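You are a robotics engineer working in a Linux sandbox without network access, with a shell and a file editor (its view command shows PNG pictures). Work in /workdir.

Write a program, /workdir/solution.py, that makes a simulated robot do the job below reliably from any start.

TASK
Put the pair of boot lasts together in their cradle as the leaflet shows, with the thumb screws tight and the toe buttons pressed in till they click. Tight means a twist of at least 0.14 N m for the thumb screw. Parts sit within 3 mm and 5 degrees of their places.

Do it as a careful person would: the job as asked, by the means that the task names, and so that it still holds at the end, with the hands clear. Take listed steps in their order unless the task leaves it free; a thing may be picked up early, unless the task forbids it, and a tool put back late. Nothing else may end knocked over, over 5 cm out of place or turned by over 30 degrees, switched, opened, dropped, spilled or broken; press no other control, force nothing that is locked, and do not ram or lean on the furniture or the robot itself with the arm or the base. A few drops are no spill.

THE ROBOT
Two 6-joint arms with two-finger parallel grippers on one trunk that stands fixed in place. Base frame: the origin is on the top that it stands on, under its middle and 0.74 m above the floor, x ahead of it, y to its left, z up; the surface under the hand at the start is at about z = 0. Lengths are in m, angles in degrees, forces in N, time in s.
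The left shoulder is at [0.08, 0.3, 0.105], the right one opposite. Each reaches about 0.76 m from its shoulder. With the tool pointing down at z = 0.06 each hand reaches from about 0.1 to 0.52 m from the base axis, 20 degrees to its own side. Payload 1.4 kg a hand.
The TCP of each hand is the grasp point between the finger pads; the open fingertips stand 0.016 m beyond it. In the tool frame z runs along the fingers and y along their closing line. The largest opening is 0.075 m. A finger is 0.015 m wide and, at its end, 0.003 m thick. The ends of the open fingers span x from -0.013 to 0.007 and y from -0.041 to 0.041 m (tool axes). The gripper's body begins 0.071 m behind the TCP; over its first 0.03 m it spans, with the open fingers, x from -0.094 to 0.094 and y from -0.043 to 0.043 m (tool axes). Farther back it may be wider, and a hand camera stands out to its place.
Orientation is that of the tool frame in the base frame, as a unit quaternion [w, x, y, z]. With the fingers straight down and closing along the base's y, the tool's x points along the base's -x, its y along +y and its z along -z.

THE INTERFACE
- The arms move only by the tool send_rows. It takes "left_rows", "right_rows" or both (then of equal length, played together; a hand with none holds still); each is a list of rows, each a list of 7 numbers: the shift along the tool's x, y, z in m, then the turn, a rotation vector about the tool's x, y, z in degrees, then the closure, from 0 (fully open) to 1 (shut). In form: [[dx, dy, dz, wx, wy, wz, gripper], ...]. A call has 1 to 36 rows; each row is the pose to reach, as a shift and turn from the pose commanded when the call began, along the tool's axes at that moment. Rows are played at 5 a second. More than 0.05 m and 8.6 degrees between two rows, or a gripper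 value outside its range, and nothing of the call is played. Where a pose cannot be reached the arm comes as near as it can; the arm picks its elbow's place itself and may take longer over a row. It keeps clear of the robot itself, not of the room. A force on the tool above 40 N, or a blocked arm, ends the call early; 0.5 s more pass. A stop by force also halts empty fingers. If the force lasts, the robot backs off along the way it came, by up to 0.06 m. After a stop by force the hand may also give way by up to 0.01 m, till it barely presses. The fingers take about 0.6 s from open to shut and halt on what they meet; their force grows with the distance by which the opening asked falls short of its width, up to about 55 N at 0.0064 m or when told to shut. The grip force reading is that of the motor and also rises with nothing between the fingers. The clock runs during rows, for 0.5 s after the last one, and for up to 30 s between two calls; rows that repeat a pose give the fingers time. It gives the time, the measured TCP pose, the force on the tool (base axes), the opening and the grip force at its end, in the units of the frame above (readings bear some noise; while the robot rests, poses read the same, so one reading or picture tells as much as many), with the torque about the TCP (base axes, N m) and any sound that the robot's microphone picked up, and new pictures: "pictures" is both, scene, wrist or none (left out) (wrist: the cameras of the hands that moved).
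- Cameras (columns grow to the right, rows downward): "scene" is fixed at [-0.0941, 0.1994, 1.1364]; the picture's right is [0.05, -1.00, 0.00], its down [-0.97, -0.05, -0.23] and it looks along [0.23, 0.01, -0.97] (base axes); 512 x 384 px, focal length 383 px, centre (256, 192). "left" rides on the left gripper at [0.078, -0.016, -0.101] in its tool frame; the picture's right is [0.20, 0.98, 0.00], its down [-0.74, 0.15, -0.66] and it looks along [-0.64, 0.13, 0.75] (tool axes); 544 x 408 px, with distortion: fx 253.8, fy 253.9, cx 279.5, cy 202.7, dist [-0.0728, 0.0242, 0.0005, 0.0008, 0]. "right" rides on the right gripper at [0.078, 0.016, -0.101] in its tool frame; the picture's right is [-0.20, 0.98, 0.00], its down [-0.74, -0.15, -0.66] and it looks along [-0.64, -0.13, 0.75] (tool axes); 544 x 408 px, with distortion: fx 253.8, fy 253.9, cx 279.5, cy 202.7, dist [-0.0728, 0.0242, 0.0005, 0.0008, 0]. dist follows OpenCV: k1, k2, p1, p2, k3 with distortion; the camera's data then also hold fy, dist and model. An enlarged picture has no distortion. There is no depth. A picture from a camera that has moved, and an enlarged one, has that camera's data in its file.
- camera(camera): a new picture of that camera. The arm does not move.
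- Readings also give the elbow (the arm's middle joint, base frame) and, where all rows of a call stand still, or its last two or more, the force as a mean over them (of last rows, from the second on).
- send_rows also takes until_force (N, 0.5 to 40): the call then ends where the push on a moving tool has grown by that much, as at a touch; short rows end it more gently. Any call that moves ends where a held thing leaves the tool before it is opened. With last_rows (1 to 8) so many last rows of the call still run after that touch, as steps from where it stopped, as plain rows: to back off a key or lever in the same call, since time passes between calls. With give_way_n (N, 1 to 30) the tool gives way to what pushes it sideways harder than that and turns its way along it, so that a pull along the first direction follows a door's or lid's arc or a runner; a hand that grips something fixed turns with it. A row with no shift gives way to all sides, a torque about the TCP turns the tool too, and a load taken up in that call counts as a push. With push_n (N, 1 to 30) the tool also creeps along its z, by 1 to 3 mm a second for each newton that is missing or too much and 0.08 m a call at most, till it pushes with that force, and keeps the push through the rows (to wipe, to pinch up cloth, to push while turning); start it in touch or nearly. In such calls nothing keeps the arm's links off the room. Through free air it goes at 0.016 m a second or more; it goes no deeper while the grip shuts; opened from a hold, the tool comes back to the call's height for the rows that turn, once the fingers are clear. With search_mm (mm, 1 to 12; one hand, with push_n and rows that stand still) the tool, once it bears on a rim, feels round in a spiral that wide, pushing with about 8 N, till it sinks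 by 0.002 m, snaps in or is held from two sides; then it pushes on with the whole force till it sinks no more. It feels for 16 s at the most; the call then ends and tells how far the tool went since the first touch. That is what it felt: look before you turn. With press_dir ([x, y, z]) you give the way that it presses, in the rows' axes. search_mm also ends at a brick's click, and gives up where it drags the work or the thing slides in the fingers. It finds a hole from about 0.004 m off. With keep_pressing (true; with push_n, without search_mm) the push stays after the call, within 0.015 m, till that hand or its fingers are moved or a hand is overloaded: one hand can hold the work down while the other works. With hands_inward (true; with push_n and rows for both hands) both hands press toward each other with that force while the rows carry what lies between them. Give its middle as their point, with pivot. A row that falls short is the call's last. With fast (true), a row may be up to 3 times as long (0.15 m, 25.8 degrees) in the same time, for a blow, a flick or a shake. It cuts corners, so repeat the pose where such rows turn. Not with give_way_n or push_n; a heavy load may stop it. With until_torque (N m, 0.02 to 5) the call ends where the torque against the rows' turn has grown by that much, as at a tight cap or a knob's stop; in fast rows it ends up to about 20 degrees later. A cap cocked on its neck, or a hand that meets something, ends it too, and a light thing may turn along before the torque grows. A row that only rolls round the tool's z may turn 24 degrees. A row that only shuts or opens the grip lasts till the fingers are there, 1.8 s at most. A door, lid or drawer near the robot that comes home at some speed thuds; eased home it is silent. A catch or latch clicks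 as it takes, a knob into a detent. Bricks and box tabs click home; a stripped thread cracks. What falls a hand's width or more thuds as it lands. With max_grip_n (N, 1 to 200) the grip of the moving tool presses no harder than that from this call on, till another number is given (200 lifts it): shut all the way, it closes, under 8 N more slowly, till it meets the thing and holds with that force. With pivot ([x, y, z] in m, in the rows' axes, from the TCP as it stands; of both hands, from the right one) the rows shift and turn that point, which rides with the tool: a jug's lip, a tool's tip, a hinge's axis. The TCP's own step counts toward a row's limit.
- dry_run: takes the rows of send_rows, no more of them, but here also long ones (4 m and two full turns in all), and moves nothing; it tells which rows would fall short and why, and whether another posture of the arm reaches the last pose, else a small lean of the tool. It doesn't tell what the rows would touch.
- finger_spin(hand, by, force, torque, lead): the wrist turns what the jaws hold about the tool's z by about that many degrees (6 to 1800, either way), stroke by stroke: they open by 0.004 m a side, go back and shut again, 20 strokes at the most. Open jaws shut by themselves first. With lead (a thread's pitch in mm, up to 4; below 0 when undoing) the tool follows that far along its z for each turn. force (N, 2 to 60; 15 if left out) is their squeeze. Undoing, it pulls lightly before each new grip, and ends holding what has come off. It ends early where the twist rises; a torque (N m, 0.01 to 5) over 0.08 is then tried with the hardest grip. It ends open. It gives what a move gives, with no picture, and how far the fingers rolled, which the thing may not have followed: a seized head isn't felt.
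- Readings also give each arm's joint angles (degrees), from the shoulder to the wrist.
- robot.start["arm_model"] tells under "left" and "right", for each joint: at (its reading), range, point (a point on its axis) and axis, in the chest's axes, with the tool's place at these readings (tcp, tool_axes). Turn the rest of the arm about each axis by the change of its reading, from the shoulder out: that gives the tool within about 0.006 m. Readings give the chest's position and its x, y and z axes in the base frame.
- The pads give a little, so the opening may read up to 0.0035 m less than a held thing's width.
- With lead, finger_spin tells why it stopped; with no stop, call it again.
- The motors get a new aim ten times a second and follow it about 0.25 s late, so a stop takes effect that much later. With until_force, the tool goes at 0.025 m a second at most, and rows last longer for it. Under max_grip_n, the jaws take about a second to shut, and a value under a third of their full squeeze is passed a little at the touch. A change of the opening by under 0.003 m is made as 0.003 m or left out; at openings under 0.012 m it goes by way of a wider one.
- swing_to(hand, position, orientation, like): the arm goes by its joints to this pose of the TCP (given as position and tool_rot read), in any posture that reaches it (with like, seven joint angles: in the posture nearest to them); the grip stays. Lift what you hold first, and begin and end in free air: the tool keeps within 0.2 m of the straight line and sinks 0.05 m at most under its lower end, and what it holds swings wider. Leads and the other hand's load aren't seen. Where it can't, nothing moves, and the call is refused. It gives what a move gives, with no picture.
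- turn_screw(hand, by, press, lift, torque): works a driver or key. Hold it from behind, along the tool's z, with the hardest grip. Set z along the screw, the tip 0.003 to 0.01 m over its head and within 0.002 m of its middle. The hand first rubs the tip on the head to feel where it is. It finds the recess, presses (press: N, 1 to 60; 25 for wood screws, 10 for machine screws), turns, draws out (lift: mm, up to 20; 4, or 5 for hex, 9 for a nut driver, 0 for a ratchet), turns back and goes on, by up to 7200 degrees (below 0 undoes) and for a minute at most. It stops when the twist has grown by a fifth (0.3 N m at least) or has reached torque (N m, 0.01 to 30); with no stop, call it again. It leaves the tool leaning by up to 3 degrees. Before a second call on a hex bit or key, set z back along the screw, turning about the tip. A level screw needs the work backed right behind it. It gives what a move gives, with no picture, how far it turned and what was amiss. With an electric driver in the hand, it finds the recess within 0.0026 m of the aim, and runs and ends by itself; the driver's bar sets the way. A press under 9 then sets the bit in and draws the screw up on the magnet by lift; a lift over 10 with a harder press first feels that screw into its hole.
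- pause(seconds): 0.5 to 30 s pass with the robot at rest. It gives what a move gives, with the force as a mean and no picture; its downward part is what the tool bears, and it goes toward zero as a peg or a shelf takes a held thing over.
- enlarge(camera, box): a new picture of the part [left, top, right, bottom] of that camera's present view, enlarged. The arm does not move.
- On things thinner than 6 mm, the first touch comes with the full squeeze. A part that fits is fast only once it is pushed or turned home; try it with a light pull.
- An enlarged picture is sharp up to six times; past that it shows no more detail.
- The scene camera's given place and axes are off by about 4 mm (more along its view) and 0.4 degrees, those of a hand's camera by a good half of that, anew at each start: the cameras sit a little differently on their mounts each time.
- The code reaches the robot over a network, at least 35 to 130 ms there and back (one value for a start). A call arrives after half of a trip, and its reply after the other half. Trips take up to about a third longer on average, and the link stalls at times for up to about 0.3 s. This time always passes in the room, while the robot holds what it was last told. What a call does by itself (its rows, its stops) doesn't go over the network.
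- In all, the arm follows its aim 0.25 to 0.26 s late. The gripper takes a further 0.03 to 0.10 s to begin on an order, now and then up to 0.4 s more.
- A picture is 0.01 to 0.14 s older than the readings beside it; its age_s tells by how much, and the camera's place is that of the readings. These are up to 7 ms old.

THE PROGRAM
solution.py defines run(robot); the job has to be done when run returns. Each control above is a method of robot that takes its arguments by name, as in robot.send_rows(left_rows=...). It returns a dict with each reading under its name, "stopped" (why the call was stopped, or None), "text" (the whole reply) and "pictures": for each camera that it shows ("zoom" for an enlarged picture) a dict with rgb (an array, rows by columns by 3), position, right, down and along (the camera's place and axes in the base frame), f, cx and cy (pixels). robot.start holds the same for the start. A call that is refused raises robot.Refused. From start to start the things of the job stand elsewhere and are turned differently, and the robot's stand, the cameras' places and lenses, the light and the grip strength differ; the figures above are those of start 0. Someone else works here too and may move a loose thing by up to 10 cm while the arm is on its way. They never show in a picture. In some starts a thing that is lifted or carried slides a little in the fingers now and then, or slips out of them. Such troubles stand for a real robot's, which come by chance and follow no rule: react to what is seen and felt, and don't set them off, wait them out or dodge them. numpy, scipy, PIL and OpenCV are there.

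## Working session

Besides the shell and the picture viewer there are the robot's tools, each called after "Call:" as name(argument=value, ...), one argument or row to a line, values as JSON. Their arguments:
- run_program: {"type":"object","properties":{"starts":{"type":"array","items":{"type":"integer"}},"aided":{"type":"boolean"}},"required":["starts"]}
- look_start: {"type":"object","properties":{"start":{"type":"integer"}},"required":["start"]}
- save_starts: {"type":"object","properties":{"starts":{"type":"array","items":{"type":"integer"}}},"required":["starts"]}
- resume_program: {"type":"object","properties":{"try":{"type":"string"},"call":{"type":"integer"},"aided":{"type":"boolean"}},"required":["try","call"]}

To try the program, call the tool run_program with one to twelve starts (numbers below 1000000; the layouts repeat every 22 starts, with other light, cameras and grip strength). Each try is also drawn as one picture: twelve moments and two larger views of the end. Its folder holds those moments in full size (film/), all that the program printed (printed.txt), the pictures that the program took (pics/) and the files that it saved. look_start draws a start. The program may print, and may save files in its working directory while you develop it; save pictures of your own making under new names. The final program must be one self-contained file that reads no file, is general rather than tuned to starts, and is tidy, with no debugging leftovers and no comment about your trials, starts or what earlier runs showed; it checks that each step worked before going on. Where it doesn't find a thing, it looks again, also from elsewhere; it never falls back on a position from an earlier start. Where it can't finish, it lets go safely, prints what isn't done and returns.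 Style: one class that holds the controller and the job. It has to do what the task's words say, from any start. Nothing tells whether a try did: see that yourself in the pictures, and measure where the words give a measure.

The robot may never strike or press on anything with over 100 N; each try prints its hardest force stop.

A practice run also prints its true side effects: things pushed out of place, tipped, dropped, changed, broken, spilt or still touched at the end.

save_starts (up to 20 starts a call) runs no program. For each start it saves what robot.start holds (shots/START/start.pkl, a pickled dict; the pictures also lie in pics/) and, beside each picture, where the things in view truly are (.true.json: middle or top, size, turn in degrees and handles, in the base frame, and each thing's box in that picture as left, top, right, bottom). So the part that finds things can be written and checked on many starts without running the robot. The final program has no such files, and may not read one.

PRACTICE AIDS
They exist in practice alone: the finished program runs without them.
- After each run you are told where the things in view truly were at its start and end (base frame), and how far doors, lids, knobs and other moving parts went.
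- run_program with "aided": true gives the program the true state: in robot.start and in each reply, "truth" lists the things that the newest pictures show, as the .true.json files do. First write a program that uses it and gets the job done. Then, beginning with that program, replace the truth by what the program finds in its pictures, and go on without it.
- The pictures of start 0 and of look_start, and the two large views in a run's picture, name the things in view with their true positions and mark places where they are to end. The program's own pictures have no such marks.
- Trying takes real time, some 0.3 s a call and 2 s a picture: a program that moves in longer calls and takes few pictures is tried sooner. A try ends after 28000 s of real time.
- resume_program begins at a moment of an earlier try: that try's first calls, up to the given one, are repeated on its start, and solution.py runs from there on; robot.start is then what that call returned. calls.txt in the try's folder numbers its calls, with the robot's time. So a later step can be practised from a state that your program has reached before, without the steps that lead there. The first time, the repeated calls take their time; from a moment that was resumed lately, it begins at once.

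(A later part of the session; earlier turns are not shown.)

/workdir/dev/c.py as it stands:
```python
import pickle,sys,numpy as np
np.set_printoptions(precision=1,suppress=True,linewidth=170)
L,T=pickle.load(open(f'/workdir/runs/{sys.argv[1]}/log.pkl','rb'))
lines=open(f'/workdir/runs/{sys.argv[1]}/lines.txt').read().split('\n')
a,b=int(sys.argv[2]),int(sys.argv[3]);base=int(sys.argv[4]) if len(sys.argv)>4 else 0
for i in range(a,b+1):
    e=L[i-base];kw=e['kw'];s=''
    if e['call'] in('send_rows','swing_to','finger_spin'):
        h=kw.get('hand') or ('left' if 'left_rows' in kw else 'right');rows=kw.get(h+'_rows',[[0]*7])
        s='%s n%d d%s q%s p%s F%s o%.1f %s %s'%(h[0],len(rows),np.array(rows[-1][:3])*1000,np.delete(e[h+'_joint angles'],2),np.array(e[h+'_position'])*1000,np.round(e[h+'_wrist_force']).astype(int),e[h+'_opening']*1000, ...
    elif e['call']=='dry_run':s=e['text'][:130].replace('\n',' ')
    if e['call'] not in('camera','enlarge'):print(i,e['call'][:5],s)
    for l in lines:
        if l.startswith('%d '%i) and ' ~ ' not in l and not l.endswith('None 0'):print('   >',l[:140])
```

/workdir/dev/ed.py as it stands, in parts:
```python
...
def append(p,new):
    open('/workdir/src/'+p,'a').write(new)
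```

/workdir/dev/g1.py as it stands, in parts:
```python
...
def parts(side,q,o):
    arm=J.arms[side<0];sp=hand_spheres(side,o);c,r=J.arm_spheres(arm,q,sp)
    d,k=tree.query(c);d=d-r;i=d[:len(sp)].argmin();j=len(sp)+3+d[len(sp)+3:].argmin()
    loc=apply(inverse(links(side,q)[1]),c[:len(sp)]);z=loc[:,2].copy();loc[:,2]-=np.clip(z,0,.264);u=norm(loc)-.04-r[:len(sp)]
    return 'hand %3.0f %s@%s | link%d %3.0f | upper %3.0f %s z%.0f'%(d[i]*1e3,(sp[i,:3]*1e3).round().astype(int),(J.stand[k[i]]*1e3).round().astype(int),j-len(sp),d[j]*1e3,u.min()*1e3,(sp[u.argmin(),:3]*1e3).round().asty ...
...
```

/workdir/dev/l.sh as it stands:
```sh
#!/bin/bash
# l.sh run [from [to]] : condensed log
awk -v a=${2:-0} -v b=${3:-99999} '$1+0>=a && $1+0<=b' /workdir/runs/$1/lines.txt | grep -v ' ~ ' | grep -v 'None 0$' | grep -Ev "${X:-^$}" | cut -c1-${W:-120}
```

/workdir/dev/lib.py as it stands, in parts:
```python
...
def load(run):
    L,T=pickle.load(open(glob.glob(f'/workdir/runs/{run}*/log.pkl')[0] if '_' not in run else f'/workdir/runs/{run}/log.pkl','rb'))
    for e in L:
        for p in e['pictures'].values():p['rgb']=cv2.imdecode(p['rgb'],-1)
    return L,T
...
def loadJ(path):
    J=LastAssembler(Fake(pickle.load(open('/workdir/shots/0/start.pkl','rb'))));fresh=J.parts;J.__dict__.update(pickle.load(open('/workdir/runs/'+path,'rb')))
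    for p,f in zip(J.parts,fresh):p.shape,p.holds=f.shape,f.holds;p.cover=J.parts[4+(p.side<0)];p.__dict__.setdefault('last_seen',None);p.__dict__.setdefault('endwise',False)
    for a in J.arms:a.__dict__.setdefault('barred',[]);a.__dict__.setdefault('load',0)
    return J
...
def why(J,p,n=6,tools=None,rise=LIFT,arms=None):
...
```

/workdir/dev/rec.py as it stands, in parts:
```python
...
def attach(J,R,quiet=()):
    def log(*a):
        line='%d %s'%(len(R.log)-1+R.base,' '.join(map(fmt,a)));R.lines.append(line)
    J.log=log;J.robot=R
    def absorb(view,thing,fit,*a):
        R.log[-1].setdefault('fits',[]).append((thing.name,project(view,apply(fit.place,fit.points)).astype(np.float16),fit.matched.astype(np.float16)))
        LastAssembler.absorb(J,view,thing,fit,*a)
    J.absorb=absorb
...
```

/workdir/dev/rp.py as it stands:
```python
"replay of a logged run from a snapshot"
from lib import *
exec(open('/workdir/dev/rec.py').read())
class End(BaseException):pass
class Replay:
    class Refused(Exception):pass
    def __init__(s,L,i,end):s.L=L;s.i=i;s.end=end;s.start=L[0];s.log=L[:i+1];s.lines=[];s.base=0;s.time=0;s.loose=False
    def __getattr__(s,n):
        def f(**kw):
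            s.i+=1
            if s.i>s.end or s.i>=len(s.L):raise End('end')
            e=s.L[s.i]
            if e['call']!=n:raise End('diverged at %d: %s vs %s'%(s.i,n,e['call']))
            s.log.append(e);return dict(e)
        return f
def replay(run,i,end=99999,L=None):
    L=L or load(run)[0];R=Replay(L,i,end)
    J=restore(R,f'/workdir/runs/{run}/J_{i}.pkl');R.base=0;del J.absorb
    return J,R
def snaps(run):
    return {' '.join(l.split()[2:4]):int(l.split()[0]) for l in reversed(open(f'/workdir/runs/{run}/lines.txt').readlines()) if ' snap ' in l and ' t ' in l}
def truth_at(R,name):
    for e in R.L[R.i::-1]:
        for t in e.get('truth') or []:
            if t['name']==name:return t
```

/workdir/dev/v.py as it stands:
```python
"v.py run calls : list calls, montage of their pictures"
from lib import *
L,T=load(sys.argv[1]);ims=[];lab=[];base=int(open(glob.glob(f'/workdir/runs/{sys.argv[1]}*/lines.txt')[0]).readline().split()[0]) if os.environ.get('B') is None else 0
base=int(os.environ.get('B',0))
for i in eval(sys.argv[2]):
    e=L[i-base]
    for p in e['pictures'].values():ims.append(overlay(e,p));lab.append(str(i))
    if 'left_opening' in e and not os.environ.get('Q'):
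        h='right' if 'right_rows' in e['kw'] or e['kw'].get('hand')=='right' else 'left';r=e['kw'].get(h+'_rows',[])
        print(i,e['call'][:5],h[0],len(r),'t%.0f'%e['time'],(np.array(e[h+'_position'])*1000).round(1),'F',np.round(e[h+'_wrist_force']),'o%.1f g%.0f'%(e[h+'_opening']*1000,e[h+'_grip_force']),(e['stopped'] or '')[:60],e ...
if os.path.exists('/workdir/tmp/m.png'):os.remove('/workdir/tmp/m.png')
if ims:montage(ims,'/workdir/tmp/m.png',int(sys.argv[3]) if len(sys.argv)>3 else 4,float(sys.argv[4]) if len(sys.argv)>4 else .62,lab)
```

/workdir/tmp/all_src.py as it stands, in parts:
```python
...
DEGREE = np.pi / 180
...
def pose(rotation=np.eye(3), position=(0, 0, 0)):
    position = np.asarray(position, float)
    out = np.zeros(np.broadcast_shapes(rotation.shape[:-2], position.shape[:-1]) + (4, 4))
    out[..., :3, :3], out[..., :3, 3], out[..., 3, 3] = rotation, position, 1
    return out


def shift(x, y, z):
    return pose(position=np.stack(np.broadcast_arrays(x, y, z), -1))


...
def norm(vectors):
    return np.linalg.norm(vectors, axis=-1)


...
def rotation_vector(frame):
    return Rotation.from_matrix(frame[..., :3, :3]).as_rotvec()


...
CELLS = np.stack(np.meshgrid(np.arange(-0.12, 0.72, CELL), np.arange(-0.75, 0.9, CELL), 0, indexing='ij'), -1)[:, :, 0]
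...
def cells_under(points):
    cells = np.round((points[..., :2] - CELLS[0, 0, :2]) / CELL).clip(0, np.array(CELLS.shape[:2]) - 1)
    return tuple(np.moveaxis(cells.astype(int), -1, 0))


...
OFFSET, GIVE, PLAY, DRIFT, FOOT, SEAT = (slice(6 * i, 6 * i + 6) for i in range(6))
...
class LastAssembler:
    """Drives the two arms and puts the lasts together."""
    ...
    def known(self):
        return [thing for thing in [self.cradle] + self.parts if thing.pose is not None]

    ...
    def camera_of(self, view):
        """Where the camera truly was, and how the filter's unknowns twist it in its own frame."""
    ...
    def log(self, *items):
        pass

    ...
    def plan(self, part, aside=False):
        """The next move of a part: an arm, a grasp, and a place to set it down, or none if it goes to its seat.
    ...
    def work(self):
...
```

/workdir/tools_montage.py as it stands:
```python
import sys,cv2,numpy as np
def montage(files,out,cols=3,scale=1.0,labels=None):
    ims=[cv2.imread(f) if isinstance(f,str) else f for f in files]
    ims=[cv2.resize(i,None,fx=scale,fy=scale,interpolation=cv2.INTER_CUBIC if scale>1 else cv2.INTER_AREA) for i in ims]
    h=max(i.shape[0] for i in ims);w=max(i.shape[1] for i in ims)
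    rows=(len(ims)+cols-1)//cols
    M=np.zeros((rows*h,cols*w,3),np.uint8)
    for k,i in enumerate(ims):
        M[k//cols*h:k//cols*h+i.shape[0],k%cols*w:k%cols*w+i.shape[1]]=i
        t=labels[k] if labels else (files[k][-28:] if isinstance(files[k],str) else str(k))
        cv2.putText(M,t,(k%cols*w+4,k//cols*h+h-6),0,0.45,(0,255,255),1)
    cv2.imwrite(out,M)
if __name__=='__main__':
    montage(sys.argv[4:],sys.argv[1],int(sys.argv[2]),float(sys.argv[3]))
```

```bash
cd /workdir/dev; export OMP_NUM_THREADS=1 OPENBLAS_NUM_THREADS=1; cat > t.py <<'EOF'
from lib import *
J=loadJ('034_start29/J_935.pkl');p=J.parts[9];print(p.pose[:3,3],J.wall)
for a in J.arms:a.barred=[];print(a.errors[OFFSET],a.errors[FOOT])
J.daring=0;J.clutter=None
for H in '012':
    os.environ['H']=H;print('hold',H);why(J,p,5)
i,j=cells_under(p.pose[None,:3,3]);i=int(i[0]);j=int(j[0])
h=np.logical_and.accumulate(~J.clear).sum(0)
print(CELLS[i,j-16:j+17,1].round(3))
for a in range(i-8,i+22):print('%.3f'%CELLS[a,0,0],' '.join(str(x) if x else '.' for x in h[a,j-16:j+17]))
EOF
python3 t.py
```

```text
[0.009 0.317 0.038] 0.5340000000000011
[ 1.827  0.708 -0.658 -5.428 -2.094  0.114] [-0.004  0.003  0.001  0.006 -0.016 -0.   ]
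[-1.978  0.077  0.383  1.827  2.347  4.019] [ 0.003 -0.001 -0.003 -0.001 -0.017 -0.   ]
hold 0
l tilt 60 roll 0 [-145.   30.  131.   79.   95.   -1.] spare [ 1. -1. -4.] slack -23.7 way 2 [  85.  -16. -108.   21.] at [  2. 359. 221.] vs [ 42. 318. 135.]
l tilt 60 roll 0 [-145.   29.  131.   80.   95.   -1.] spare [ 1. -1. -5.] slack -24.0 way 2 [  85.  -16. -108.   21.] at [  3. 359. 223.] vs [ 42. 318. 135.]
l tilt 60 roll 0 [-145.   29.  131.   80.   95.   -1.] spare [ 1. -2. -5.] slack -24.3 way 2 [  85.  -16. -108.   21.] at [  4. 358. 225.] vs [ 42. 318. 135.]
l tilt 59 roll 0 [180.  29. 131.  79.  86.   3.] spare [-5. -4. -4.] slack -24.4 way 2 link9 at [-196.  297.  140.] vs [ 22. 292. 113.]
l tilt 66 roll 0 [155.  34. 132.  80.  81.   4.] spare [ 3. -2. -6.] slack -24.9 way 2 [  85.  -16. -108.   21.] at [-32. 281. 221.] vs [ 32. 294. 133.]
r tilt -66 roll 0 [ 99.  40.  92. -18. 107.   9.] spare [68. 67. 68.] slack -17.3 way 0 [  85.   16. -108.   21.] at [-32. 177.   9.] vs [ 24. 200.   3.]
r tilt -66 roll 0 [ 99.  40.  92. -17. 107.   9.] spare [69. 67. 67.] slack -18.1 way 2 [-74. -25. -86.  22.] at [ 23. 253. 194.] vs [ 17. 257. 199.]
r tilt -66 roll 0 [ 99.  41.  92. -18. 107.   9.] spare [68. 67. 67.] slack -18.6 way 0 [  85.   16. -108.   21.] at [-31. 179.   8.] vs [ 24. 200.   3.]
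r tilt -59 roll 0 [102.  47.  73.   7. 121.  22.] spare [53. 58. 47.] slack -18.7 way 2 [-74. -25. -86.  22.] at [ 14. 269. 194.] vs [  8. 269. 200.]
r tilt -59 roll 0 [95. 41. 85. -5. 89.  1.] spare [64. 75. 59.] slack -18.8 way 2 [-74. -25. -86.  22.] at [ 39. 273. 201.] vs [ 32. 272. 197.]
hold 1
l tilt 60 roll 0 [-145.   30.  131.   79.   95.   -1.] spare [ 1. -1. -4.] slack -23.7 way 2 [  85.  -16. -108.   21.] at [  2. 359. 221.] vs [ 42. 318. 135.]
l tilt 60 roll 0 [-145.   29.  131.   80.   95.   -1.] spare [ 1. -1. -5.] slack -24.0 way 2 [  85.  -16. -108.   21.] at [  3. 359. 223.] vs [ 42. 318. 135.]
l tilt 60 roll 0 [-145.   29.  131.   80.   95.   -1.] spare [ 1. -2. -5.] slack -24.3 way 2 [  85.  -16. -108.   21.] at [  4. 358. 225.] vs [ 42. 318. 135.]
l tilt 59 roll 0 [180.  29. 131.  79.  86.   3.] spare [-5. -4. -4.] slack -24.4 way 2 link9 at [-196.  297.  140.] vs [ 22. 292. 113.]
l tilt 66 roll 0 [155.  34. 132.  80.  81.   4.] spare [ 3. -2. -6.] slack -24.9 way 2 [  85.  -16. -108.   21.] at [-32. 281. 221.] vs [ 32. 294. 133.]
r tilt -66 roll 0 [ 99.  40.  92. -18. 107.   9.] spare [68. 67. 68.] slack -17.3 way 0 [  85.   16. -108.   21.] at [-32. 177.   9.] vs [ 24. 200.   3.]
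r tilt -66 roll 0 [ 99.  40.  92. -17. 107.   9.] spare [69. 67. 67.] slack -18.1 way 2 [-74. -25. -86.  22.] at [ 23. 253. 194.] vs [ 17. 257. 199.]
r tilt -66 roll 0 [ 99.  41.  92. -18. 107.   9.] spare [68. 67. 67.] slack -18.6 way 0 [  85.   16. -108.   21.] at [-31. 179.   8.] vs [ 24. 200.   3.]
r tilt -59 roll 0 [102.  47.  73.   7. 121.  22.] spare [53. 58. 47.] slack -18.7 way 2 [-74. -25. -86.  22.] at [ 14. 269. 194.] vs [  8. 269. 200.]
r tilt -59 roll 0 [95. 41. 85. -5. 89.  1.] spare [64. 75. 59.] slack -18.8 way 2 [-74. -25. -86.  22.] at [ 39. 273. 201.] vs [ 32. 272. 197.]
hold 2
l tilt 36 roll 0 [132.   1. 148.  66.  79.  14.] spare [16.  7.  3.] slack -27.6 way 0 link9 at [-85. 149. 107.] vs [-24.  40.  78.]
l tilt 36 roll 0 [133.   0. 148.  67.  79.  14.] spare [16.  7.  2.] slack -28.1 way 1 [  85.  -16. -108.   21.] at [ 15. 302. 196.] vs [ 40. 307. 139.]
l tilt 52 roll 0 [180.  25. 134.  72.  87.   4.] spare [-5. -4. -4.] slack -28.2 way 2 link9 at [-185.  296.  145.] vs [ 22. 292. 113.]
l tilt 52 roll 0 [168.  24. 136.  71.  84.   6.] spare [7. 6. 3.] slack -28.3 way 2 link9 at [-174.  244.  141.] vs [ 22. 292. 113.]
l tilt 52 roll 0 [168.  25. 135.  71.  84.   5.] spare [7. 7. 3.] slack -28.6 way 0 [-80. -22. -48.  10.] at [-93. 303. -15.] vs [ 22. 308.  -8.]
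r tilt -51 roll 0 [101.  52.  64.  18. 117.  25.] spare [44. 53. 37.] slack -19.1 way 0 [-44. -25. -86.  22.] at [ 11. 263. 108.] vs [  8. 269. 110.]
r tilt -51 roll 0 [101.  51.  64.  18. 117.  25.] spare [44. 53. 37.] slack -20.1 way 0 [-74. -25. -86.  22.] at [ 19. 279. 134.] vs [ 20. 276. 140.]
r tilt -59 roll 0 [102.  48.  76.   3. 121.  22.] spare [56. 57. 51.] slack -20.7 way 2 [-74. -25. -86.  22.] at [ 12. 265. 177.] vs [  8. 269. 180.]
r tilt -51 roll 0 [101.  51.  66.  18. 117.  25.] spare [45. 54. 38.] slack -21.1 way 2 [-74. -25. -86.  22.] at [ 17. 276. 178.] vs [ 13. 272. 178.]
r tilt -44 roll 0 [100.  58.  48.  35. 113.  27.] spare [27. 37. 15.] slack -21.1 way 0 [-44. -25. -86.  22.] at [ 17. 274. 114.] vs [ 20. 276. 110.]
[0.186 0.194 0.202 0.21  0.218 0.226 0.234 0.242 0.25  0.258 0.266 0.274 0.282 0.29  0.298 0.306 0.314 0.322 0.33  0.338 0.346 0.354 0.362 0.37  0.378 0.386 0.394 0.402
 0.41  0.418 0.426 0.434 0.442]
-0.056 . . . . . . . . . . . . . . . . . . . . . . . . . . . . . . . . .
-0.048 . . . . . . . . . . . . . . . . . . . . . . . . . . . . . . . . .
-0.040 . . . . . . . . . . . . . . . . . . . . . . . . . . . . . . . . .
-0.032 . . . . . . . . . . . . . . . . . . . . . . . . . . . . . . . . .
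-0.024 . . . . . . . . . . . . . . . . . . . . . . . . . . . . . . . . .
-0.016 . . . . . . . . . . . . . . . . . . . . . . . . . . . . . . . . .
-0.008 . . . . . . . . . . . . . . . . . . . . . . . . . . . . . . . . .
0.000 . . . . . . . . . . . . . . . . . . . . . . . . . . . . . . . . .
0.008 . . . . . . . . . . . . . . . . . . . . . . . . . . . . . . . . .
0.016 . . . . . . . . . . . . . . . . . . . . . . . . . . . . . . . . .
0.024 . . . . . . . . . . . . . . . . . . . . . . . . . . . . . . . . .
0.032 . . . . . . . . . . . . . . . . . . . . . . . . . . . . . . . . .
0.040 . . . . . . . . . . . . . . . . . . . . . . . . . . . . . . . . .
0.048 . . . . . . . 1 . . . . . 1 1 . . . . . . . . . . . . . . . . . .
0.056 . . 1 . 1 1 1 1 1 1 1 1 5 5 5 5 5 1 1 1 1 1 1 1 1 1 1 . . . . . .
0.064 . . 1 1 1 1 1 1 2 2 2 5 5 5 5 5 5 5 1 1 1 1 1 1 1 1 1 . . . . . .
0.072 . . 1 1 2 2 2 2 2 2 2 5 5 5 5 5 5 5 2 2 2 2 1 1 1 1 1 . . . . . .
0.080 . . 1 1 2 2 2 2 2 2 3 5 5 5 5 5 5 5 5 2 2 2 1 1 1 1 1 . . . . . .
0.088 . . 1 1 2 2 2 2 2 2 2 5 5 5 5 5 5 5 3 2 2 2 2 2 1 1 1 . . . . . .
0.096 . . 1 1 1 1 1 1 1 1 . 5 5 5 5 5 5 5 3 2 2 2 2 2 2 1 1 . . . . . .
0.104 . . . 1 1 1 . . . 1 . 1 . 1 5 5 5 4 3 1 1 1 1 2 2 1 1 . . . . . .
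0.112 . . . . . . . . . . . . . . . . 5 4 3 3 1 1 1 1 1 1 . . . . . . .
0.120 . . . . . . . . . . . . . . . . . . . . . . . . . . . . . . . . .
0.128 . . . . . . . . . . . . . . . . . . . . . . . . . . . . . . . . .
0.136 . . . . . . . . . . . . . . . . . . . . . . . . . . . . . . . . .
0.144 . . . . . . . . . . . . . . . . . . . . . . . . . . . . . . . . .
0.152 . . . . . . . . . . . . . . . . . . . . . . . . . . . . . . . . .
0.160 . . . . . . . . . . . . . . . . . . . . . . . . . . . . . . . . .
0.168 . . . . . . . . . . . . . . . . . . . . . . . . . . . . . . . . .
0.176 . . . . . . . . . . . . . . . . . . . . . . . . . . . . . . . 3 3
```

```bash
cd /workdir/dev; export OMP_NUM_THREADS=1 OPENBLAS_NUM_THREADS=1; cat > t.py <<'EOF'
from lib import *
J=loadJ('034_start29/J_935.pkl');p=J.parts[9];print(p.pose[:3,3],J.wall,np.sqrt(np.diag(J.doubt)[p.slot]))
print([ (q.name,(q.pose[:3,3]*1000).round()) for q in J.known()])
p.pose=shift(-.015,.308,.038)
for a in J.arms:a.barred=[]
J.daring=0;J.clutter=None
for H in '02':
    os.environ['H']=H;print('hold',H);why(J,p,7)
m=J.plan(p);print(m and (m.cost,m.arm.name,m.leaving is None))
EOF
python3 t.py; ./l.sh 034_start29 25 60; ./l.sh 034_start29 905 940; Q=1 python3 v.py 034_start29 '[38,39,925,926,934,935]' 3 .8
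```

```text
[0.009 0.317 0.038] 0.5340000000000011 [0.001 0.001 0.    0.009 0.008 0.001]
[('cradle', array([297., 120.,  -0.])), ('left fore', array([239.,  64.,   5.])), ('right fore', array([244., 179.,   6.])), ('left heel', array([364.,  58.,   5.])), ('right heel', array([370., 174.,   5.])), ('left instep', array([304.,  61.,  54.])), ('right instep', array([310., 176.,  55.])), ('left screw', array([329.,  60., 108.])), ('right screw', array([335., 175., 109.])), ('left thimble', array([394.,  57., 106.])), ('right thimble', array([  9., 317.,  38.])), ('left button', array([211.,  66.,  44.])), ('right button', array([215., 180.,  46.]))]
hold 0
l tilt 29 roll 0 [141.  -6. 141.  73.  79.  18.] spare [10.  3. -0.] slack -9.5 way 0 link9 at [-120.  163.  153.] vs [-56.  27. 166.]
l tilt 52 roll 0 [160.  23. 129.  79.  82.   6.] spare [ 4. -0. -3.] slack -9.8 way 2 [  85.  -16. -108.   21.] at [-28. 298. 227.] vs [ 40. 293. 139.]
l tilt 52 roll 0 [170.  24. 127.  80.  86.   3.] spare [ 3. -1. -4.] slack -9.9 way 2 [  85.  -16. -108.   21.] at [-29. 309. 227.] vs [ 40. 307. 139.]
l tilt 29 roll 0 [152.  -3. 138.  73.  82.  14.] spare [10.  4.  0.] slack -10.1 way 2 link9 at [-117.  185.  226.] vs [-73.  29. 244.]
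l tilt 37 roll 0 [139.   3. 139.  73.  78.  15.] spare [ 9.  3. -1.] slack -10.2 way 2 [  85.  -16. -108.   21.] at [  2. 308. 228.] vs [ 40. 307. 139.]
l tilt 52 roll 0 [160.  23. 129.  79.  82.   6.] spare [ 3. -1. -4.] slack -10.3 way 2 [  85.  -16. -108.   21.] at [-27. 298. 229.] vs [ 40. 293. 139.]
l tilt 52 roll 0 [170.  24. 127.  80.  86.   3.] spare [ 2. -1. -4.] slack -10.4 way 2 [  85.  -16. -108.   21.] at [-28. 310. 229.] vs [ 40. 307. 139.]
r tilt -67 roll 0 [ 99.  38.  97. -22.  98.   5.] spare [64. 63. 72.] slack -16.8 way 0 [  85.   16. -108.   21.] at [-31. 164.  10.] vs [ 24. 200.   3.]
r tilt -59 roll 0 [99. 40. 87. -7. 97.  5.] spare [67. 71. 62.] slack -17.9 way 2 [-74. -25. -86.  22.] at [ 10. 262. 195.] vs [  8. 269. 200.]
r tilt -52 roll 0 [102.  45.  72.  14. 111.  18.] spare [52. 60. 45.] slack -18.3 way 2 [-74. -25. -86.  22.] at [  0. 268. 202.] vs [  8. 269. 200.]
r tilt -52 roll 0 [102.  46.  70.  14. 110.  18.] spare [50. 59. 43.] slack -18.4 way 2 [-74. -25. -86.  22.] at [  2. 274. 198.] vs [  8. 269. 200.]
r tilt -45 roll 0 [103.  59.  40.  45. 118.  34.] spare [20. 27. 24.] slack -18.5 way 0 link3 at [ -9.  -9. 290.] vs [-45.  -6. 281.]
r tilt -45 roll 0 [103.  58.  42.  44. 118.  34.] spare [21. 29. 25.] slack -18.5 way 0 link3 at [-10. -10. 291.] vs [-45.  -6. 281.]
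r tilt -59 roll 0 [99. 41. 87. -7. 97.  5.] spare [66. 71. 61.] slack -18.6 way 2 [-74. -25. -86.  22.] at [ 10. 264. 194.] vs [  8. 269. 200.]
hold 2
l tilt 29 roll 0 [141.  -2. 144.  66.  79.  18.] spare [17.  8.  6.] slack -13.6 way 2 [  85.  -16. -108.   21.] at [ 11. 324. 201.] vs [ 40. 307. 139.]
l tilt 29 roll 0 [142.  -3. 144.  66.  79.  19.] spare [17.  9.  5.] slack -13.9 way 2 [  85.  -16. -108.   21.] at [ 12. 325. 203.] vs [ 40. 307. 139.]
l tilt 29 roll 0 [142.  -4. 145.  66.  79.  19.] spare [16.  8.  5.] slack -14.2 way 2 [  85.  -16. -108.   21.] at [ 13. 326. 204.] vs [ 40. 307. 139.]
l tilt 29 roll 0 [142.  -3. 145.  65.  79.  19.] spare [17.  8.  6.] slack -14.6 way 2 [  85.  -16. -108.   21.] at [ 13. 326. 202.] vs [ 40. 307. 139.]
l tilt 22 roll 0 [153.  -9. 144.  65.  83.  17.] spare [18.  9.  7.] slack -15.2 way 2 [  85.  -16. -108.   21.] at [ 27. 339. 195.] vs [ 48. 312. 141.]
l tilt 22 roll 0 [144. -12. 147.  65.  81.  22.] spare [18.  8.  6.] slack -15.2 way 2 link9 at [-71. 172. 214.] vs [-67.  29. 219.]
l tilt 29 roll 0 [142.  -3. 145.  65.  79.  19.] spare [17.  9.  6.] slack -15.3 way 2 [  85.  -16. -108.   21.] at [ 14. 327. 200.] vs [ 40. 307. 139.]
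r tilt -52 roll 0 [102.  46.  75.  10. 111.  18.] spare [55. 64. 49.] slack -18.3 way 2 [-74. -25. -86.  22.] at [  0. 268. 178.] vs [  8. 269. 180.]
r tilt -52 roll 0 [102.  47.  74.  10. 110.  18.] spare [53. 63. 48.] slack -18.4 way 2 [-74. -25. -86.  22.] at [  1. 271. 176.] vs [  8. 269. 180.]
r tilt -52 roll 0 [102.  47.  73.  11. 110.  18.] spare [53. 62. 47.] slack -18.9 way 2 [-74. -25. -86.  22.] at [  1. 271. 182.] vs [  8. 269. 180.]
r tilt -52 roll 0 [102.  46.  74.  10. 111.  18.] spare [54. 63. 48.] slack -18.9 way 2 [-74. -25. -86.  22.] at [  1. 269. 180.] vs [  8. 269. 180.]
r tilt -52 roll 0 [102.  47.  74.  10. 110.  18.] spare [53. 63. 48.] slack -19.0 way 2 [-74. -25. -86.  22.] at [  1. 271. 178.] vs [  8. 269. 180.]
r tilt -45 roll 0 [103.  59.  45.  40. 118.  34.] spare [24. 32.  9.] slack -20.1 way 0 link3 at [-10.  -5. 284.] vs [-45.  -6. 281.]
r tilt -52 roll 0 [99. 44. 79.  5. 96.  6.] spare [58. 68. 53.] slack -20.3 way 2 [-74. -25. -86.  22.] at [ 10. 276. 182.] vs [ 13. 272. 178.]
None
25 instep ((l 0.91) (l 0.86) (r 0.74) (r 0.74))
39 right thimble hollow [0.01 0.31 0.04] 0.69 1
39 move left screw (left 7 82 34 0)
49 closed left screw 0.0205 [-0.0011 -0.0003 0.0001 -0.0069 -0.0035 0.0011]
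52 in hand [-0.72 -0.13 -0.04 0.51 -0.12 0.07]
907 move right thimble None
919 reg 8 0.571 168 [6.3 -2.9 -2.3 -0.7 -1.1 -0.2]
919 move right thimble None
935 right thimble hollow [0.01 0.32 0.04] 0.77 1
935 move right thimble None
935 snap right thimble t 1584
935 FAILED right thimble
```

View /workdir/tmp/m.png

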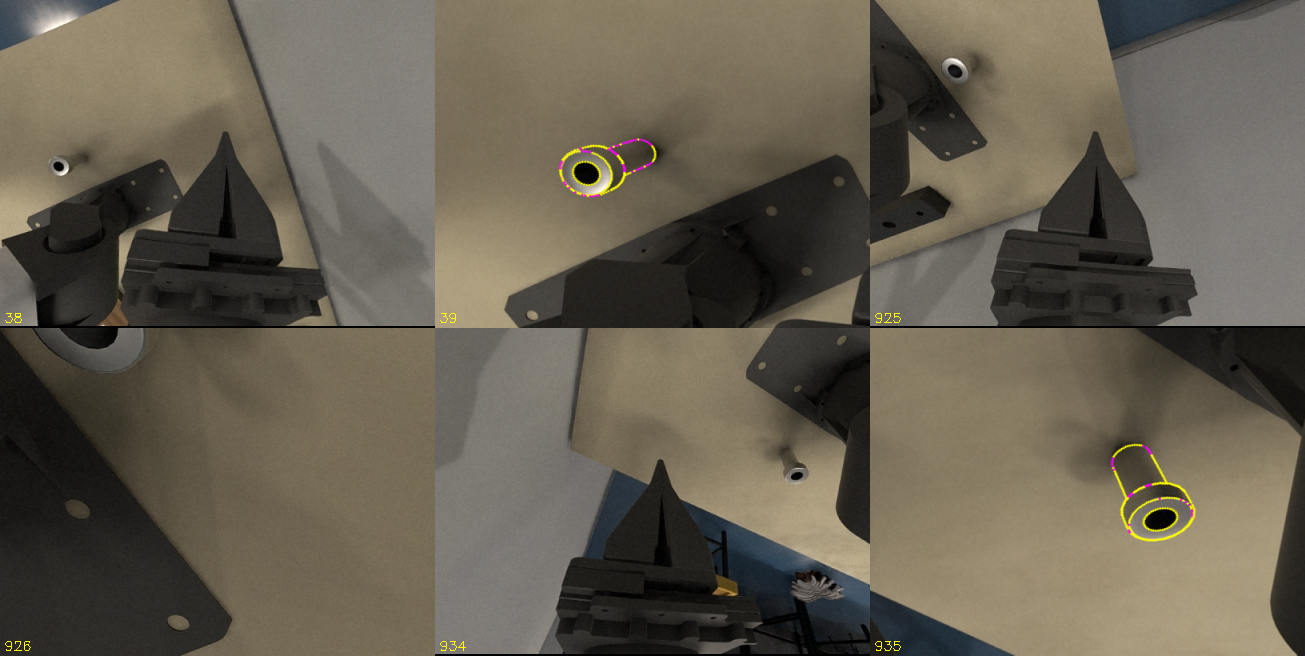

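```bash
cd /workdir/dev; export OMP_NUM_THREADS=1 OPENBLAS_NUM_THREADS=1; cat > t.py <<'EOF'
from lib import *
for d in sorted(glob.glob('/workdir/runs/034_*')):
    run=d.split('/')[-1];fs=sorted(glob.glob(d+'/J_*.pkl'),key=lambda f:int(f.split('_')[-1][:-4]))
    L,T=pickle.load(open(d+'/log.pkl','rb'))
    tr={}
    for e in L:
        for t in e.get('truth') or []:tr[t['name']]=t
    for f in (fs[0],fs[-1]):
        D=pickle.load(open(f,'rb'));h=np.logical_and.accumulate(~D['clear']).sum(0)
        m=(h>=4)&(norm(CELLS[...,:2]-[.06,.3])<.07);c=CELLS[m].mean(0)[:2]*1000 if m.any() else 0
        a=D['arms'][0];cr=[t for n,t in tr.items() if 'cradle' in n]
        print(run,'cradle',(D['cradle'].pose[:2,3]*1000).round(),'yaw %.1f'%(rotation_vector(D['cradle'].pose)[2]/DEGREE),'column',np.round(c),a.errors[OFFSET].round(1),(a.errors[FOOT]*1000).round(),(a.errors[SEAT]*1000).round(),L[0]['chest position'])
EOF
python3 t.py; python3 - <<'EOF'
import pickle
for s in (0,7,3):
    st=pickle.load(open(f'/workdir/shots/{s}/start.pkl','rb'));print(s,st['arm_model']['left'] if s==7 else '',st['pictures']['scene']['position'],st['chest position'])
EOF
```

```text
034_start17 cradle [338.  81.] yaw -0.4 column [ 69. 309.] [ 0.9  0.1  0.2 -1.1  1.7 -1.8] [  0.   0.  -2.  -2. -17.  -0.] [ 1.  1.  2. -0.  1.  0.] [0.0001, -0.0001, 0.1051]
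034_start17 cradle [337.  80.] yaw -0.2 column [ 63. 304.] [ 0.8  0.2  0.3 -1.2  1.6 -1.6] [ -1.  -0.  -0.  -2. -18.  -0.] [ 1.  0.  2.  0. -1.  2.] [0.0001, -0.0001, 0.1051]
034_start23 cradle [325. 460.] yaw 14.8 column [ 55. 299.] [-14.9   1.7  -0.3   2.7   1.4   1.3] [ 24.  11.  -5.   8. -34.   0.] [ 2.  2.  1.  2. -2. -1.] [-0.0, -0.0002, 0.1051]
034_start23 cradle [323. 461.] yaw 15.1 column [ 52. 297.] [-14.2   1.   -0.7   2.4   1.4   2.4] [ 27.  12.  -2.   6. -24.   0.] [ 2. -0.  3.  0. -3.  0.] [-0.0, -0.0002, 0.1051]
034_start27 cradle [283. 335.] yaw 0.8 column [ 61. 308.] [-1.   1.  -0.3  0.4 -0.1 -2.6] [ -0.  -0.  -0.  -1. -17.   0.] [-2. -1.  2. -2. -4. -3.] [0.0, -0.0, 0.1051]
034_start27 cradle [284. 335.] yaw 0.8 column [ 59. 302.] [-0.9  0.9 -0.3  0.4 -0.1 -2.6] [ -0.   0.  -1.   0. -17.   0.] [-2. -1.  2.  1. -3. -2.] [0.0, -0.0, 0.1051]
034_start29 cradle [297. 120.] yaw -2.3 column [ 80. 301.] [ 1.9 -0.1 -0.8 -4.8 -1.6  0. ] [ -3.   2.  -2.   3. -12.  -0.] [-1.  0. -4. -4.  0. -0.] [0.0, 0.0, 0.1051]
034_start29 cradle [297. 120.] yaw -2.4 column [ 81. 301.] [ 1.8  0.7 -0.7 -5.4 -2.1  0.1] [ -4.   3.   1.   6. -16.  -0.] [-1. -0. -5. -4.  1.  1.] [0.0, 0.0, 0.1051]
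034_start30 cradle [317. 284.] yaw 0.2 column [ 43. 295.] [ 0.2  0.6 -0.2  4.7  1.6 -2.9] [ -0.  -0.  -6.   3. -19.  -0.] [-0.  2.  0. -2. -1.  1.] [-0.0001, 0.0002, 0.105]
034_start30 cradle [317. 284.] yaw 0.3 column [ 41. 306.] [ 0.1  0.6  0.1  4.6  1.7 -2.9] [ -0.  -1.  -5.   2. -19.  -0.] [-0.  2. -0. -0. -1.  1.] [-0.0001, 0.0002, 0.105]
034_start31 cradle [327.  29.] yaw -0.4 column [ 55. 290.] [ 0.3  0.1 -0.2  1.5 -0.4  0.3] [  0.   1.  -2.   2. -11.  -0.] [-2. -2.  3.  3. -3. -1.] [-0.0, 0.0, 0.1048]
034_start31 cradle [327.  28.] yaw -0.5 column [ 55. 303.] [ 0.4  0.4  0.1  1.4 -0.4  0.3] [ -0.   1.  -1.  -1. -12.  -0.] [-2. -3.  4.  4. -4.  0.] [-0.0, 0.0, 0.1048]
034_start33 cradle [342. 281.] yaw -0.1 column [ 69. 291.] [ 0.4  0.2 -0.3 -1.5  1.5  1.5] [  0.  -0.  -2.  -1. -14.  -0.] [-1.  2. -1. -1.  1.  1.] [0.0002, 0.0, 0.105]
034_start33 cradle [341. 281.] yaw -0.1 column [ 68. 301.] [ 0.4  0.2  0.2 -1.5  1.5  1.6] [  0.   0.  -1.  -0. -15.  -0.] [-1.  1.  0. -2.  0.  3.] [0.0002, 0.0, 0.105]
034_start36 cradle [324. 186.] yaw 0.9 column [ 56. 296.] [-0.2  0.5 -0.4  3.7  1.8 -1.3] [  1.   0.  -4.   2. -13.   0.] [-2.  1.  1. -2. -1.  4.] [0.0001, -0.0, 0.1051]
034_start36 cradle [324. 186.] yaw 1.0 column [ 56. 296.] [-0.4  0.5 -0.3  3.7  1.9 -1. ] [  1.  -1.  -4.   1. -13.   0.] [-2.  1.  1. -1. -5.  7.] [0.0001, -0.0, 0.1051]
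034_start37 cradle [281. 335.] yaw 1.2 column [ 54. 295.] [-1.8  0.8  0.   1.  -1.6  2. ] [  0.   2.  -2.   2. -22.   0.] [-1.  0. -1. -1. -0.  2.] [0.0, 0.0, 0.105]
034_start37 cradle [280. 334.] yaw 1.1 column [ 54. 299.] [-1.8  0.6  0.   1.3 -1.6  2.3] [ -0.   2.  -2.   2. -22.   0.] [-1. -0.  0. -0. -4.  7.] [0.0, 0.0, 0.105]
034_start40 cradle [348. 372.] yaw -1.5 column [ 72. 305.] [ 1.5 -0.  -0.1 -2.9 -0.8  2.3] [ -2.   2.  -2.  -2. -10.  -0.] [-1. -1. -1. -3.  1.  1.] [0.0, -0.0001, 0.105]
034_start40 cradle [347. 372.] yaw -1.4 column [ 70. 297.] [ 1.4  0.2  0.1 -3.1 -0.7  2.5] [ -3.   2.   1.  -1. -12.  -0.] [-1. -2.  1. -3. -2.  4.] [0.0, -0.0001, 0.105]
034_start41 cradle [326.  85.] yaw 0.6 column [ 51. 303.] [-0.2  0.3  0.1  2.5  1.3 -3.5] [ -1.  -0.  -3.   3. -19.   0.] [ 1. -0. -5. -1.  2.  2.] [0.0001, -0.0, 0.1051]
034_start41 cradle [327.  85.] yaw 0.5 column [ 51. 297.] [-0.   0.6  0.5  1.8  1.4 -3.3] [ -2.   0.  -1.   3. -20.   0.] [ 1.  0. -6. -1.  0.  2.] [0.0001, -0.0, 0.1051]
034_start48 cradle [341. 276.] yaw -0.2 column [ 66. 298.] [ 0.1  0.5 -0.  -1.6  0.1  5.8] [ -0.   2.  -1.   0. -22.  -0.] [ 1.  1. -4. -2.  3.  1.] [0.0001, 0.0002, 0.1048]
034_start48 cradle [341. 277.] yaw -0.3 column [ 65. 300.] [ 0.2  0.8  0.5 -1.8  0.1  5.9] [  0.   2.  -1.   1. -23.  -0.] [ 1.  1. -4. -1.  0.  4.] [0.0001, 0.0002, 0.1048]
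0  [-0.0941  0.1994  1.1364] [-0.0, -0.0001, 0.1049]
7 {'at': [0.39, 25.85, 0.0, 75.07, 81.18, 89.71, 0.44], 'range': [[-148.0, 173.0], [-88.0, 118.0], [0.0, 0.0], [2.0, 175.0], [-88.0, 88.0], [2.0, 178.0], [-118.0, 118.0]], 'point': [[0.06, 0.3, -0.0409], [0.08, 0.2998, 0.0], [0.08, 0.2998, 0.0], [0.1951, 0.2991, 0.2376], [0.447, 0.2973, 0.2501], [0.4838, 0.2971, 0.1747], [0.443, 0.2972, 0.1409]], 'axis': [[0.0, 0.0, -1.0], [0.0069, 1.0, 0.0], [0.0, 0.0, 0.0], [0.0069, 1.0, 0.0], [0.0069, 1.0, 0.0], [0.9993, -0.0069, -0.0366], [0.0366, 0.0049, 0.9993]], 'slides': [False, False, False, False, False, False, False], 'tcp': [0.3943, 0.2965, 0.0116], 'tool_axes': [[-0.9993, -0.0008, 0.0366], [-0.0009, 1.0, -0.0048], [-0.0366, -0.0049, -0.9993]]} [-0.4852 -0.6909  0.9276] [-0.0001, -0.0002, 0.1049]
3  [-0.2682 -0.5016  0.7226] [0.0001, 0.0, 0.105]
```

```bash
cd /workdir/dev; export OMP_NUM_THREADS=1 OPENBLAS_NUM_THREADS=1; cat > t35.py <<'EOF'
"collect all fits of a run"
from rp import *
for run in sys.argv[1:]:
    L=load(run)[0];R=Replay(L,0,99999);J=LastAssembler(R);attach(J,R);out=[];t0=time.time()
    def absorb(view,thing,fit,*a):
        src=view.source;th=None
        out.append(dict(i=R.i,src=src.name,q=getattr(view,'q',None),sense=getattr(view,'sense',None),rep=view.reported,name=thing.name,work=bool(a),place=fit.place,info=fit.information,pull=fit.pull,share=fit.share,count=fit.count,focal=view.focal,
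           held=src is not J.scene and src.held and src.held.name,holder=thing.holder and thing.holder.name,seated=thing.seated,cam0=J.camera_of(view)[0],pose0=thing.pose))
        LastAssembler.absorb(J,view,thing,fit,*a);out[-1].update(cam=view.camera,pose=thing.pose,cradle=J.cradle.pose,errors=src.errors.copy())
    J.absorb=absorb
    try:J.work()
    except End as e:print(run,e)
    pickle.dump((out,[e.get('truth') for e in L]),open(f'/workdir/tmp/fits_{run}.pkl','wb'));print(run,len(out),R.i,len(L),time.time()-t0,flush=True)
EOF
(timeout 1500 python3 t35.py 034_start29 034_start40 034_start48 > ../tmp/o1.txt 2>&1 &) ; (timeout 1500 python3 t35.py 034_start30 034_start23 034_start36 > ../tmp/o2.txt 2>&1 &); ./l.sh 034_start23 0 130 | head -70
```

```text
8 fore ((l 0.86) (r 0.6))
11 heel ((r 0.83) (l 0.58))
11 fore ((r 0.81) (l 0.48))
14 instep ((l 0.21))
15 left screw None [0.10 0.68 0.01] 0.53 1
16 left thimble hollow [0.10 0.43 0.04] 0.6 1
17 right button None [0.10 0.60 0.01] 0.66 2
20 heel ((l 0.84) (l 0.83) (r 0.64) (r 0.5))
20 instep ((l 0.21))
20 instep ((l 0.8) (r 0.43))
20 instep ((l 0.21))
26 right screw None [0.27 0.04 0.01] 0.59 3
39 instep ((l 0.21))
45 instep ((r 0.88) (l 0.57) (l 0.43) (l 0.22))
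49 right thimble hollow [0.13 0.09 0.05] 0.72 1
50 left button None [0.10 0.02 0.01] 0.62 3
50 move left fore (left 7.7 None 42 0)
54 move left fore (left 7.6 None 42 0)
61 left button None [0.20 0.06 0.01] 0.58 3
65 closed left fore 0.0061 [0.0016 -0.0023 0.0015 -0.0066 -0.0069 -0.0092]
67 slipped left fore [0.25 0.23 0.05]
70 fallen? [0.17 0.23 0.01] 1
70 fallen? [0.25 0.27 0.01] 1
70 fore ((l 0.75))
71 left button None [0.20 0.05 0.01] 0.61 1
71 move left fore (left 9.3 0 42 0)
77 reg 8 0.543 1.72 [-2.9 2.6 -3.1 0.3 0.2 0.5]
81 closed left fore 0.0061 [0.0003 0.0003 -0.0004 0.0016 0.0008 -0.0027]
83 reg 8 0.53 0.0482 [-0.27 0.37 -0.15 -0.04 0.08 0.06]
84 right screw None [0.41 0.09 0.01] 0.43 1
84 in hand [0.5 1.7 -0.9 0.1 -0.9 -0.9]
93 move left fore (left 0.4 None 42 0)
100 closed left fore 0.0252 [0.0001 -0.0000 -0.0004 0.0013 0.0032 -0.0042]
103 in hand [-0.11 0.17 -0.32 0.96 1.05 -0.61]
106 aim left fore True 20.8 (cc lh rh lf)
109 reg 8 0.505 3.49 [-3.6 2.3 1.2 -0.2 -0.4 -0.1]
109 aim left fore True 2.3 (cc lh rh lf)
113 reg 8 0.488 0.896 [-2.5 1.1 -0.1 0.2 -0.1 0.2]
113 aim left fore True 1.7 (cc lh rh lf)
117 stage (-1.5 0 3) [0.5 0.1 2.8 -0.5 -0.5 0.6]
118 stage (1.5 0 -2) [0.51 -0.42 0.63 -0.21 0.61 -0.12]
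122 reg 8 0.432 3.2 [-4.3 2.3 -1.1 0.1 -0.2 0.1]
122 seated? left fore [-2.2 0.7 0.4 0.6 0.8 0.1]
122 snap left fore t 174
122 DONE left fore
122 move right fore (left 1.3 None 42 0)
125 reg 8 0.57 97.5 [-1.8 -0.4 3.6 1.2 0.7 -0.9]
127 reg 8 0.647 506 [3.1 -8.6 -10.8 -2.3 -1.8 1.3]
```

```bash
cd /workdir/dev; export OMP_NUM_THREADS=1 OPENBLAS_NUM_THREADS=1; python3 c.py 034_start23 0 14 | cut -c1-140; Q=1 python3 v.py 034_start23 '[5,8,11,14,20,45]' 3 .8
```

```text
0 start 
1 swing l n1 d[0 0 0] q[ 0.4 25.8 76.3 79.  89.7  0.4] p[398.5 296.3 110.4] F[1 1 0] o75.0  
2 send_ l n11 d[  35.9    5.4 -303.2] q[ -0.4 -10.4  60.8  69.5  90.2  -0.4] p[369.1 303.3 409.3] F[0 1 0] o0.0  
3 swing r n1 d[0 0 0] q[ 0.4 26.7 73.5 81.9 89.8  0.4] p[ 397.4 -296.8  118.3] F[1 0 1] o75.0  
4 send_ r n11 d[  59.1  104.3 -294.1] q[20.5 -9.7 59.1 70.4 90.5 -0.1] p[ 350.2 -193.4  412.9] F[ 0  0 -2] o0.0  
6 dry_r every row is in reach
7 send_ l n18 d[207.4  51.  136.7] q[ 12.2  15.6  88.3  83.2 121.9 -73.8] p[386.6 355.9 168.9] F[ 2 -2  1] o0.0  
   > 8 fore ((l 0.86) (r 0.6))
9 dry_r every row is in reach
10 send_ l n6 d[126.9 -57.7 -59.7] q[  1.4  -7.8  89.9  79.6 127.  -74.1] p[327.1 427.6 283.5] F[ 1 -1  0] o0.0  
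   > 11 heel ((r 0.83) (l 0.58))
   > 11 fore ((r 0.81) (l 0.48))
12 dry_r every row is in reach
13 send_ l n8 d[112.2 -97.7 121. ] q[-30.3   4.3 100.3  80.5 134.4 -93.3] p[227.1 569.1 203. ] F[1 0 1] o0.0  
   > 14 instep ((l 0.21))
```

View /workdir/tmp/m.png

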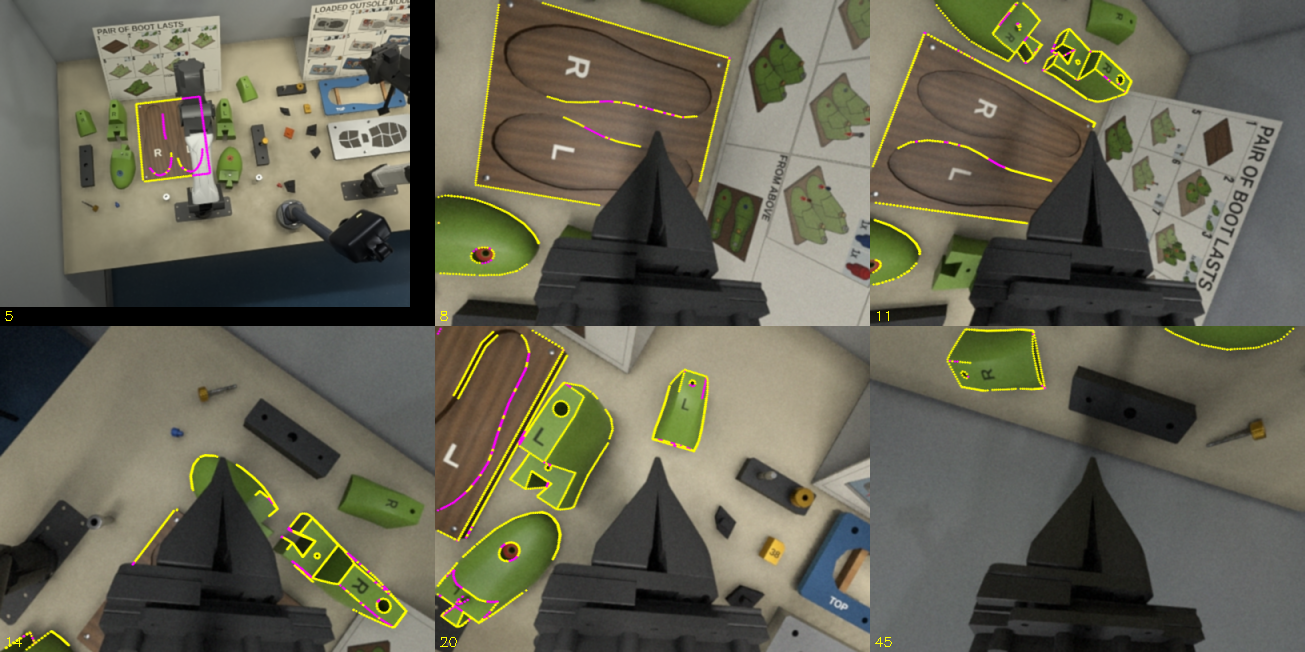

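```bash
cd /workdir/dev; sleep 420; cat ../tmp/o1.txt ../tmp/o2.txt
```

```text
Not done: right thimble (not in place)
034_start29 1134 946 947 378.6392297744751
Both lasts are assembled in the cradle.
034_start30 1066 856 857 198.56156206130981
Both lasts are assembled in the cradle.
034_start23 1635 1386 1387 158.43584728240967
```

```bash
cd /workdir/dev; export OMP_NUM_THREADS=1 OPENBLAS_NUM_THREADS=1; cat > t.py <<'EOF'
from lib import *
out,tr=pickle.load(open('/workdir/tmp/fits_034_start23.pkl','rb'))
for o in out[:22]:
    print(o['i'],o['src'],o['name'],o['work'],'%.2f'%o['share'],o['count'],'cradle',(o['cradle'][:2,3]*1000).round(),'%.1f'%(rotation_vector(o['cradle'])[2]/DEGREE),'pose0',(o['pose0'][:2,3]*1000).round(),'%.1f'%(rotation_vector(o['pose0'])[2]/DEGREE),o['errors'][:6].round(2),(o['errors'][24:30]*1000).round())
EOF
python3 t.py
```

```text
5 scene cradle False 0.43 248 cradle [333. 392.] 0.0 pose0 [336. 394.] 0.0 [-0.    0.    0.01 -0.    0.   -0.  ] []
8 left cradle False 0.84 407 cradle [327. 387.] -0.2 pose0 [333. 392.] 0.0 [-0.61  0.25  0.02  1.29  1.53  0.46] [0. 0. 0. 0. 1. 0.]
8 left left fore False 0.86 152 cradle [327. 387.] -0.2 pose0 [186. 194.] -9.8 [-0.61  0.24  0.02  1.31  1.48  0.45] [0. 0. 0. 0. 1. 0.]
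11 left cradle True 0.85 343 cradle [325. 386.] -0.1 pose0 [327. 387.] -0.2 [-0.41  0.25  0.14  1.58  1.39  0.76] [ 0.  0. -0.  0.  0.  0.]
11 left cradle False 0.84 278 cradle [324. 385.] -0.0 pose0 [325. 386.] -0.1 [-0.26  0.07  0.29  1.79  1.25  0.98] [ 0.  0. -1.  1. -2.  0.]
11 left left fore False 0.94 70 cradle [324. 385.] 0.0 pose0 [183. 193.] -9.7 [-0.12  0.18  0.24  1.84  1.29  1.2 ] [ 0.  0. -1.  0. -2.  0.]
11 left right heel False 0.83 375 cradle [324. 385.] 0.0 pose0 [409. 575.] 176.8 [-0.11  0.19  0.23  1.87  1.28  1.22] [ 0.  0. -1. -0. -2.  0.]
11 left right fore False 0.81 186 cradle [324. 384.] 0.0 pose0 [233. 574.] 166.3 [-0.08  0.2   0.21  1.91  1.27  1.27] [ 0.  0. -1. -0. -2.  0.]
14 left cradle True 0.77 546 cradle [324. 384.] 0.1 pose0 [324. 384.] 0.0 [-0.03  0.22  0.26  1.98  1.23  1.37] [ 0.  0. -1. -0. -4.  0.]
14 left cradle False 0.88 31 cradle [323. 383.] 0.2 pose0 [324. 384.] 0.1 [0.15 0.26 0.19 2.18 1.2  1.73] [ 0.  0. -1. -0. -4. -0.]
14 left right heel False 0.76 380 cradle [323. 383.] 0.1 pose0 [408. 573.] 177.0 [0.09 0.26 0.36 2.13 1.23 1.58] [ 0.  0. -1. -1. -8. -0.]
14 left left fore False 0.85 49 cradle [323. 383.] 0.1 pose0 [183. 190.] -9.5 [0.09 0.22 0.39 2.13 1.25 1.59] [ 0.  0. -1. -2. -8. -0.]
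14 left right fore False 0.88 96 cradle [323. 383.] 0.1 pose0 [232. 572.] 166.5 [0.13 0.19 0.37 2.14 1.28 1.63] [ 0.  0. -1. -2. -7. -0.]
15 left left screw False 0.53 181 cradle [323. 383.] 0.2 pose0 [ 95. 679.] -113.0 [0.12 0.28 0.32 2.2  1.29 1.66] [ 0.  0. -1. -2. -8. -0.]
16 left left thimble False 0.60 239 cradle [323. 383.] 0.2 pose0 [100. 424.] 0.0 [0.11 0.31 0.31 2.2  1.27 1.65] [ 0.  0. -1. -2. -8. -0.]
17 left right button False 0.66 164 cradle [323. 383.] 0.2 pose0 [ 96. 601.] -121.0 [0.12 0.32 0.31 2.2  1.27 1.65] [ 0.  0. -1. -2. -8. -0.]
20 left cradle True 0.70 585 cradle [323. 383.] 0.2 pose0 [323. 383.] 0.2 [0.14 0.42 0.36 2.13 1.37 1.65] [  0.   0.  -1.  -2. -11.  -0.]
20 left cradle False 0.68 355 cradle [323. 382.] 0.2 pose0 [323. 383.] 0.2 [0.19 0.58 0.4  2.05 1.52 1.69] [  0.   0.  -1.  -3. -14.  -0.]
20 left left fore False 0.75 241 cradle [323. 383.] 0.2 pose0 [184. 189.] -9.5 [0.21 0.63 0.42 2.01 1.56 1.72] [  0.   0.  -1.  -3. -16.  -0.]
20 left left heel False 0.84 429 cradle [323. 383.] 0.2 pose0 [364. 186.] 175.3 [0.2  0.65 0.41 2.02 1.54 1.71] [  0.   0.  -1.  -2. -16.  -0.]
20 left left instep False 0.80 240 cradle [323. 383.] 0.2 pose0 [481.  84.] -165.8 [0.2  0.65 0.41 2.01 1.56 1.72] [  0.   0.  -1.  -3. -16.  -0.]
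25 left cradle True 0.82 264 cradle [323. 382.] 0.2 pose0 [323. 383.] 0.2 [0.23 0.64 0.43 2.04 1.53 1.78] [  0.   0.  -1.  -3. -16.  -0.]
```

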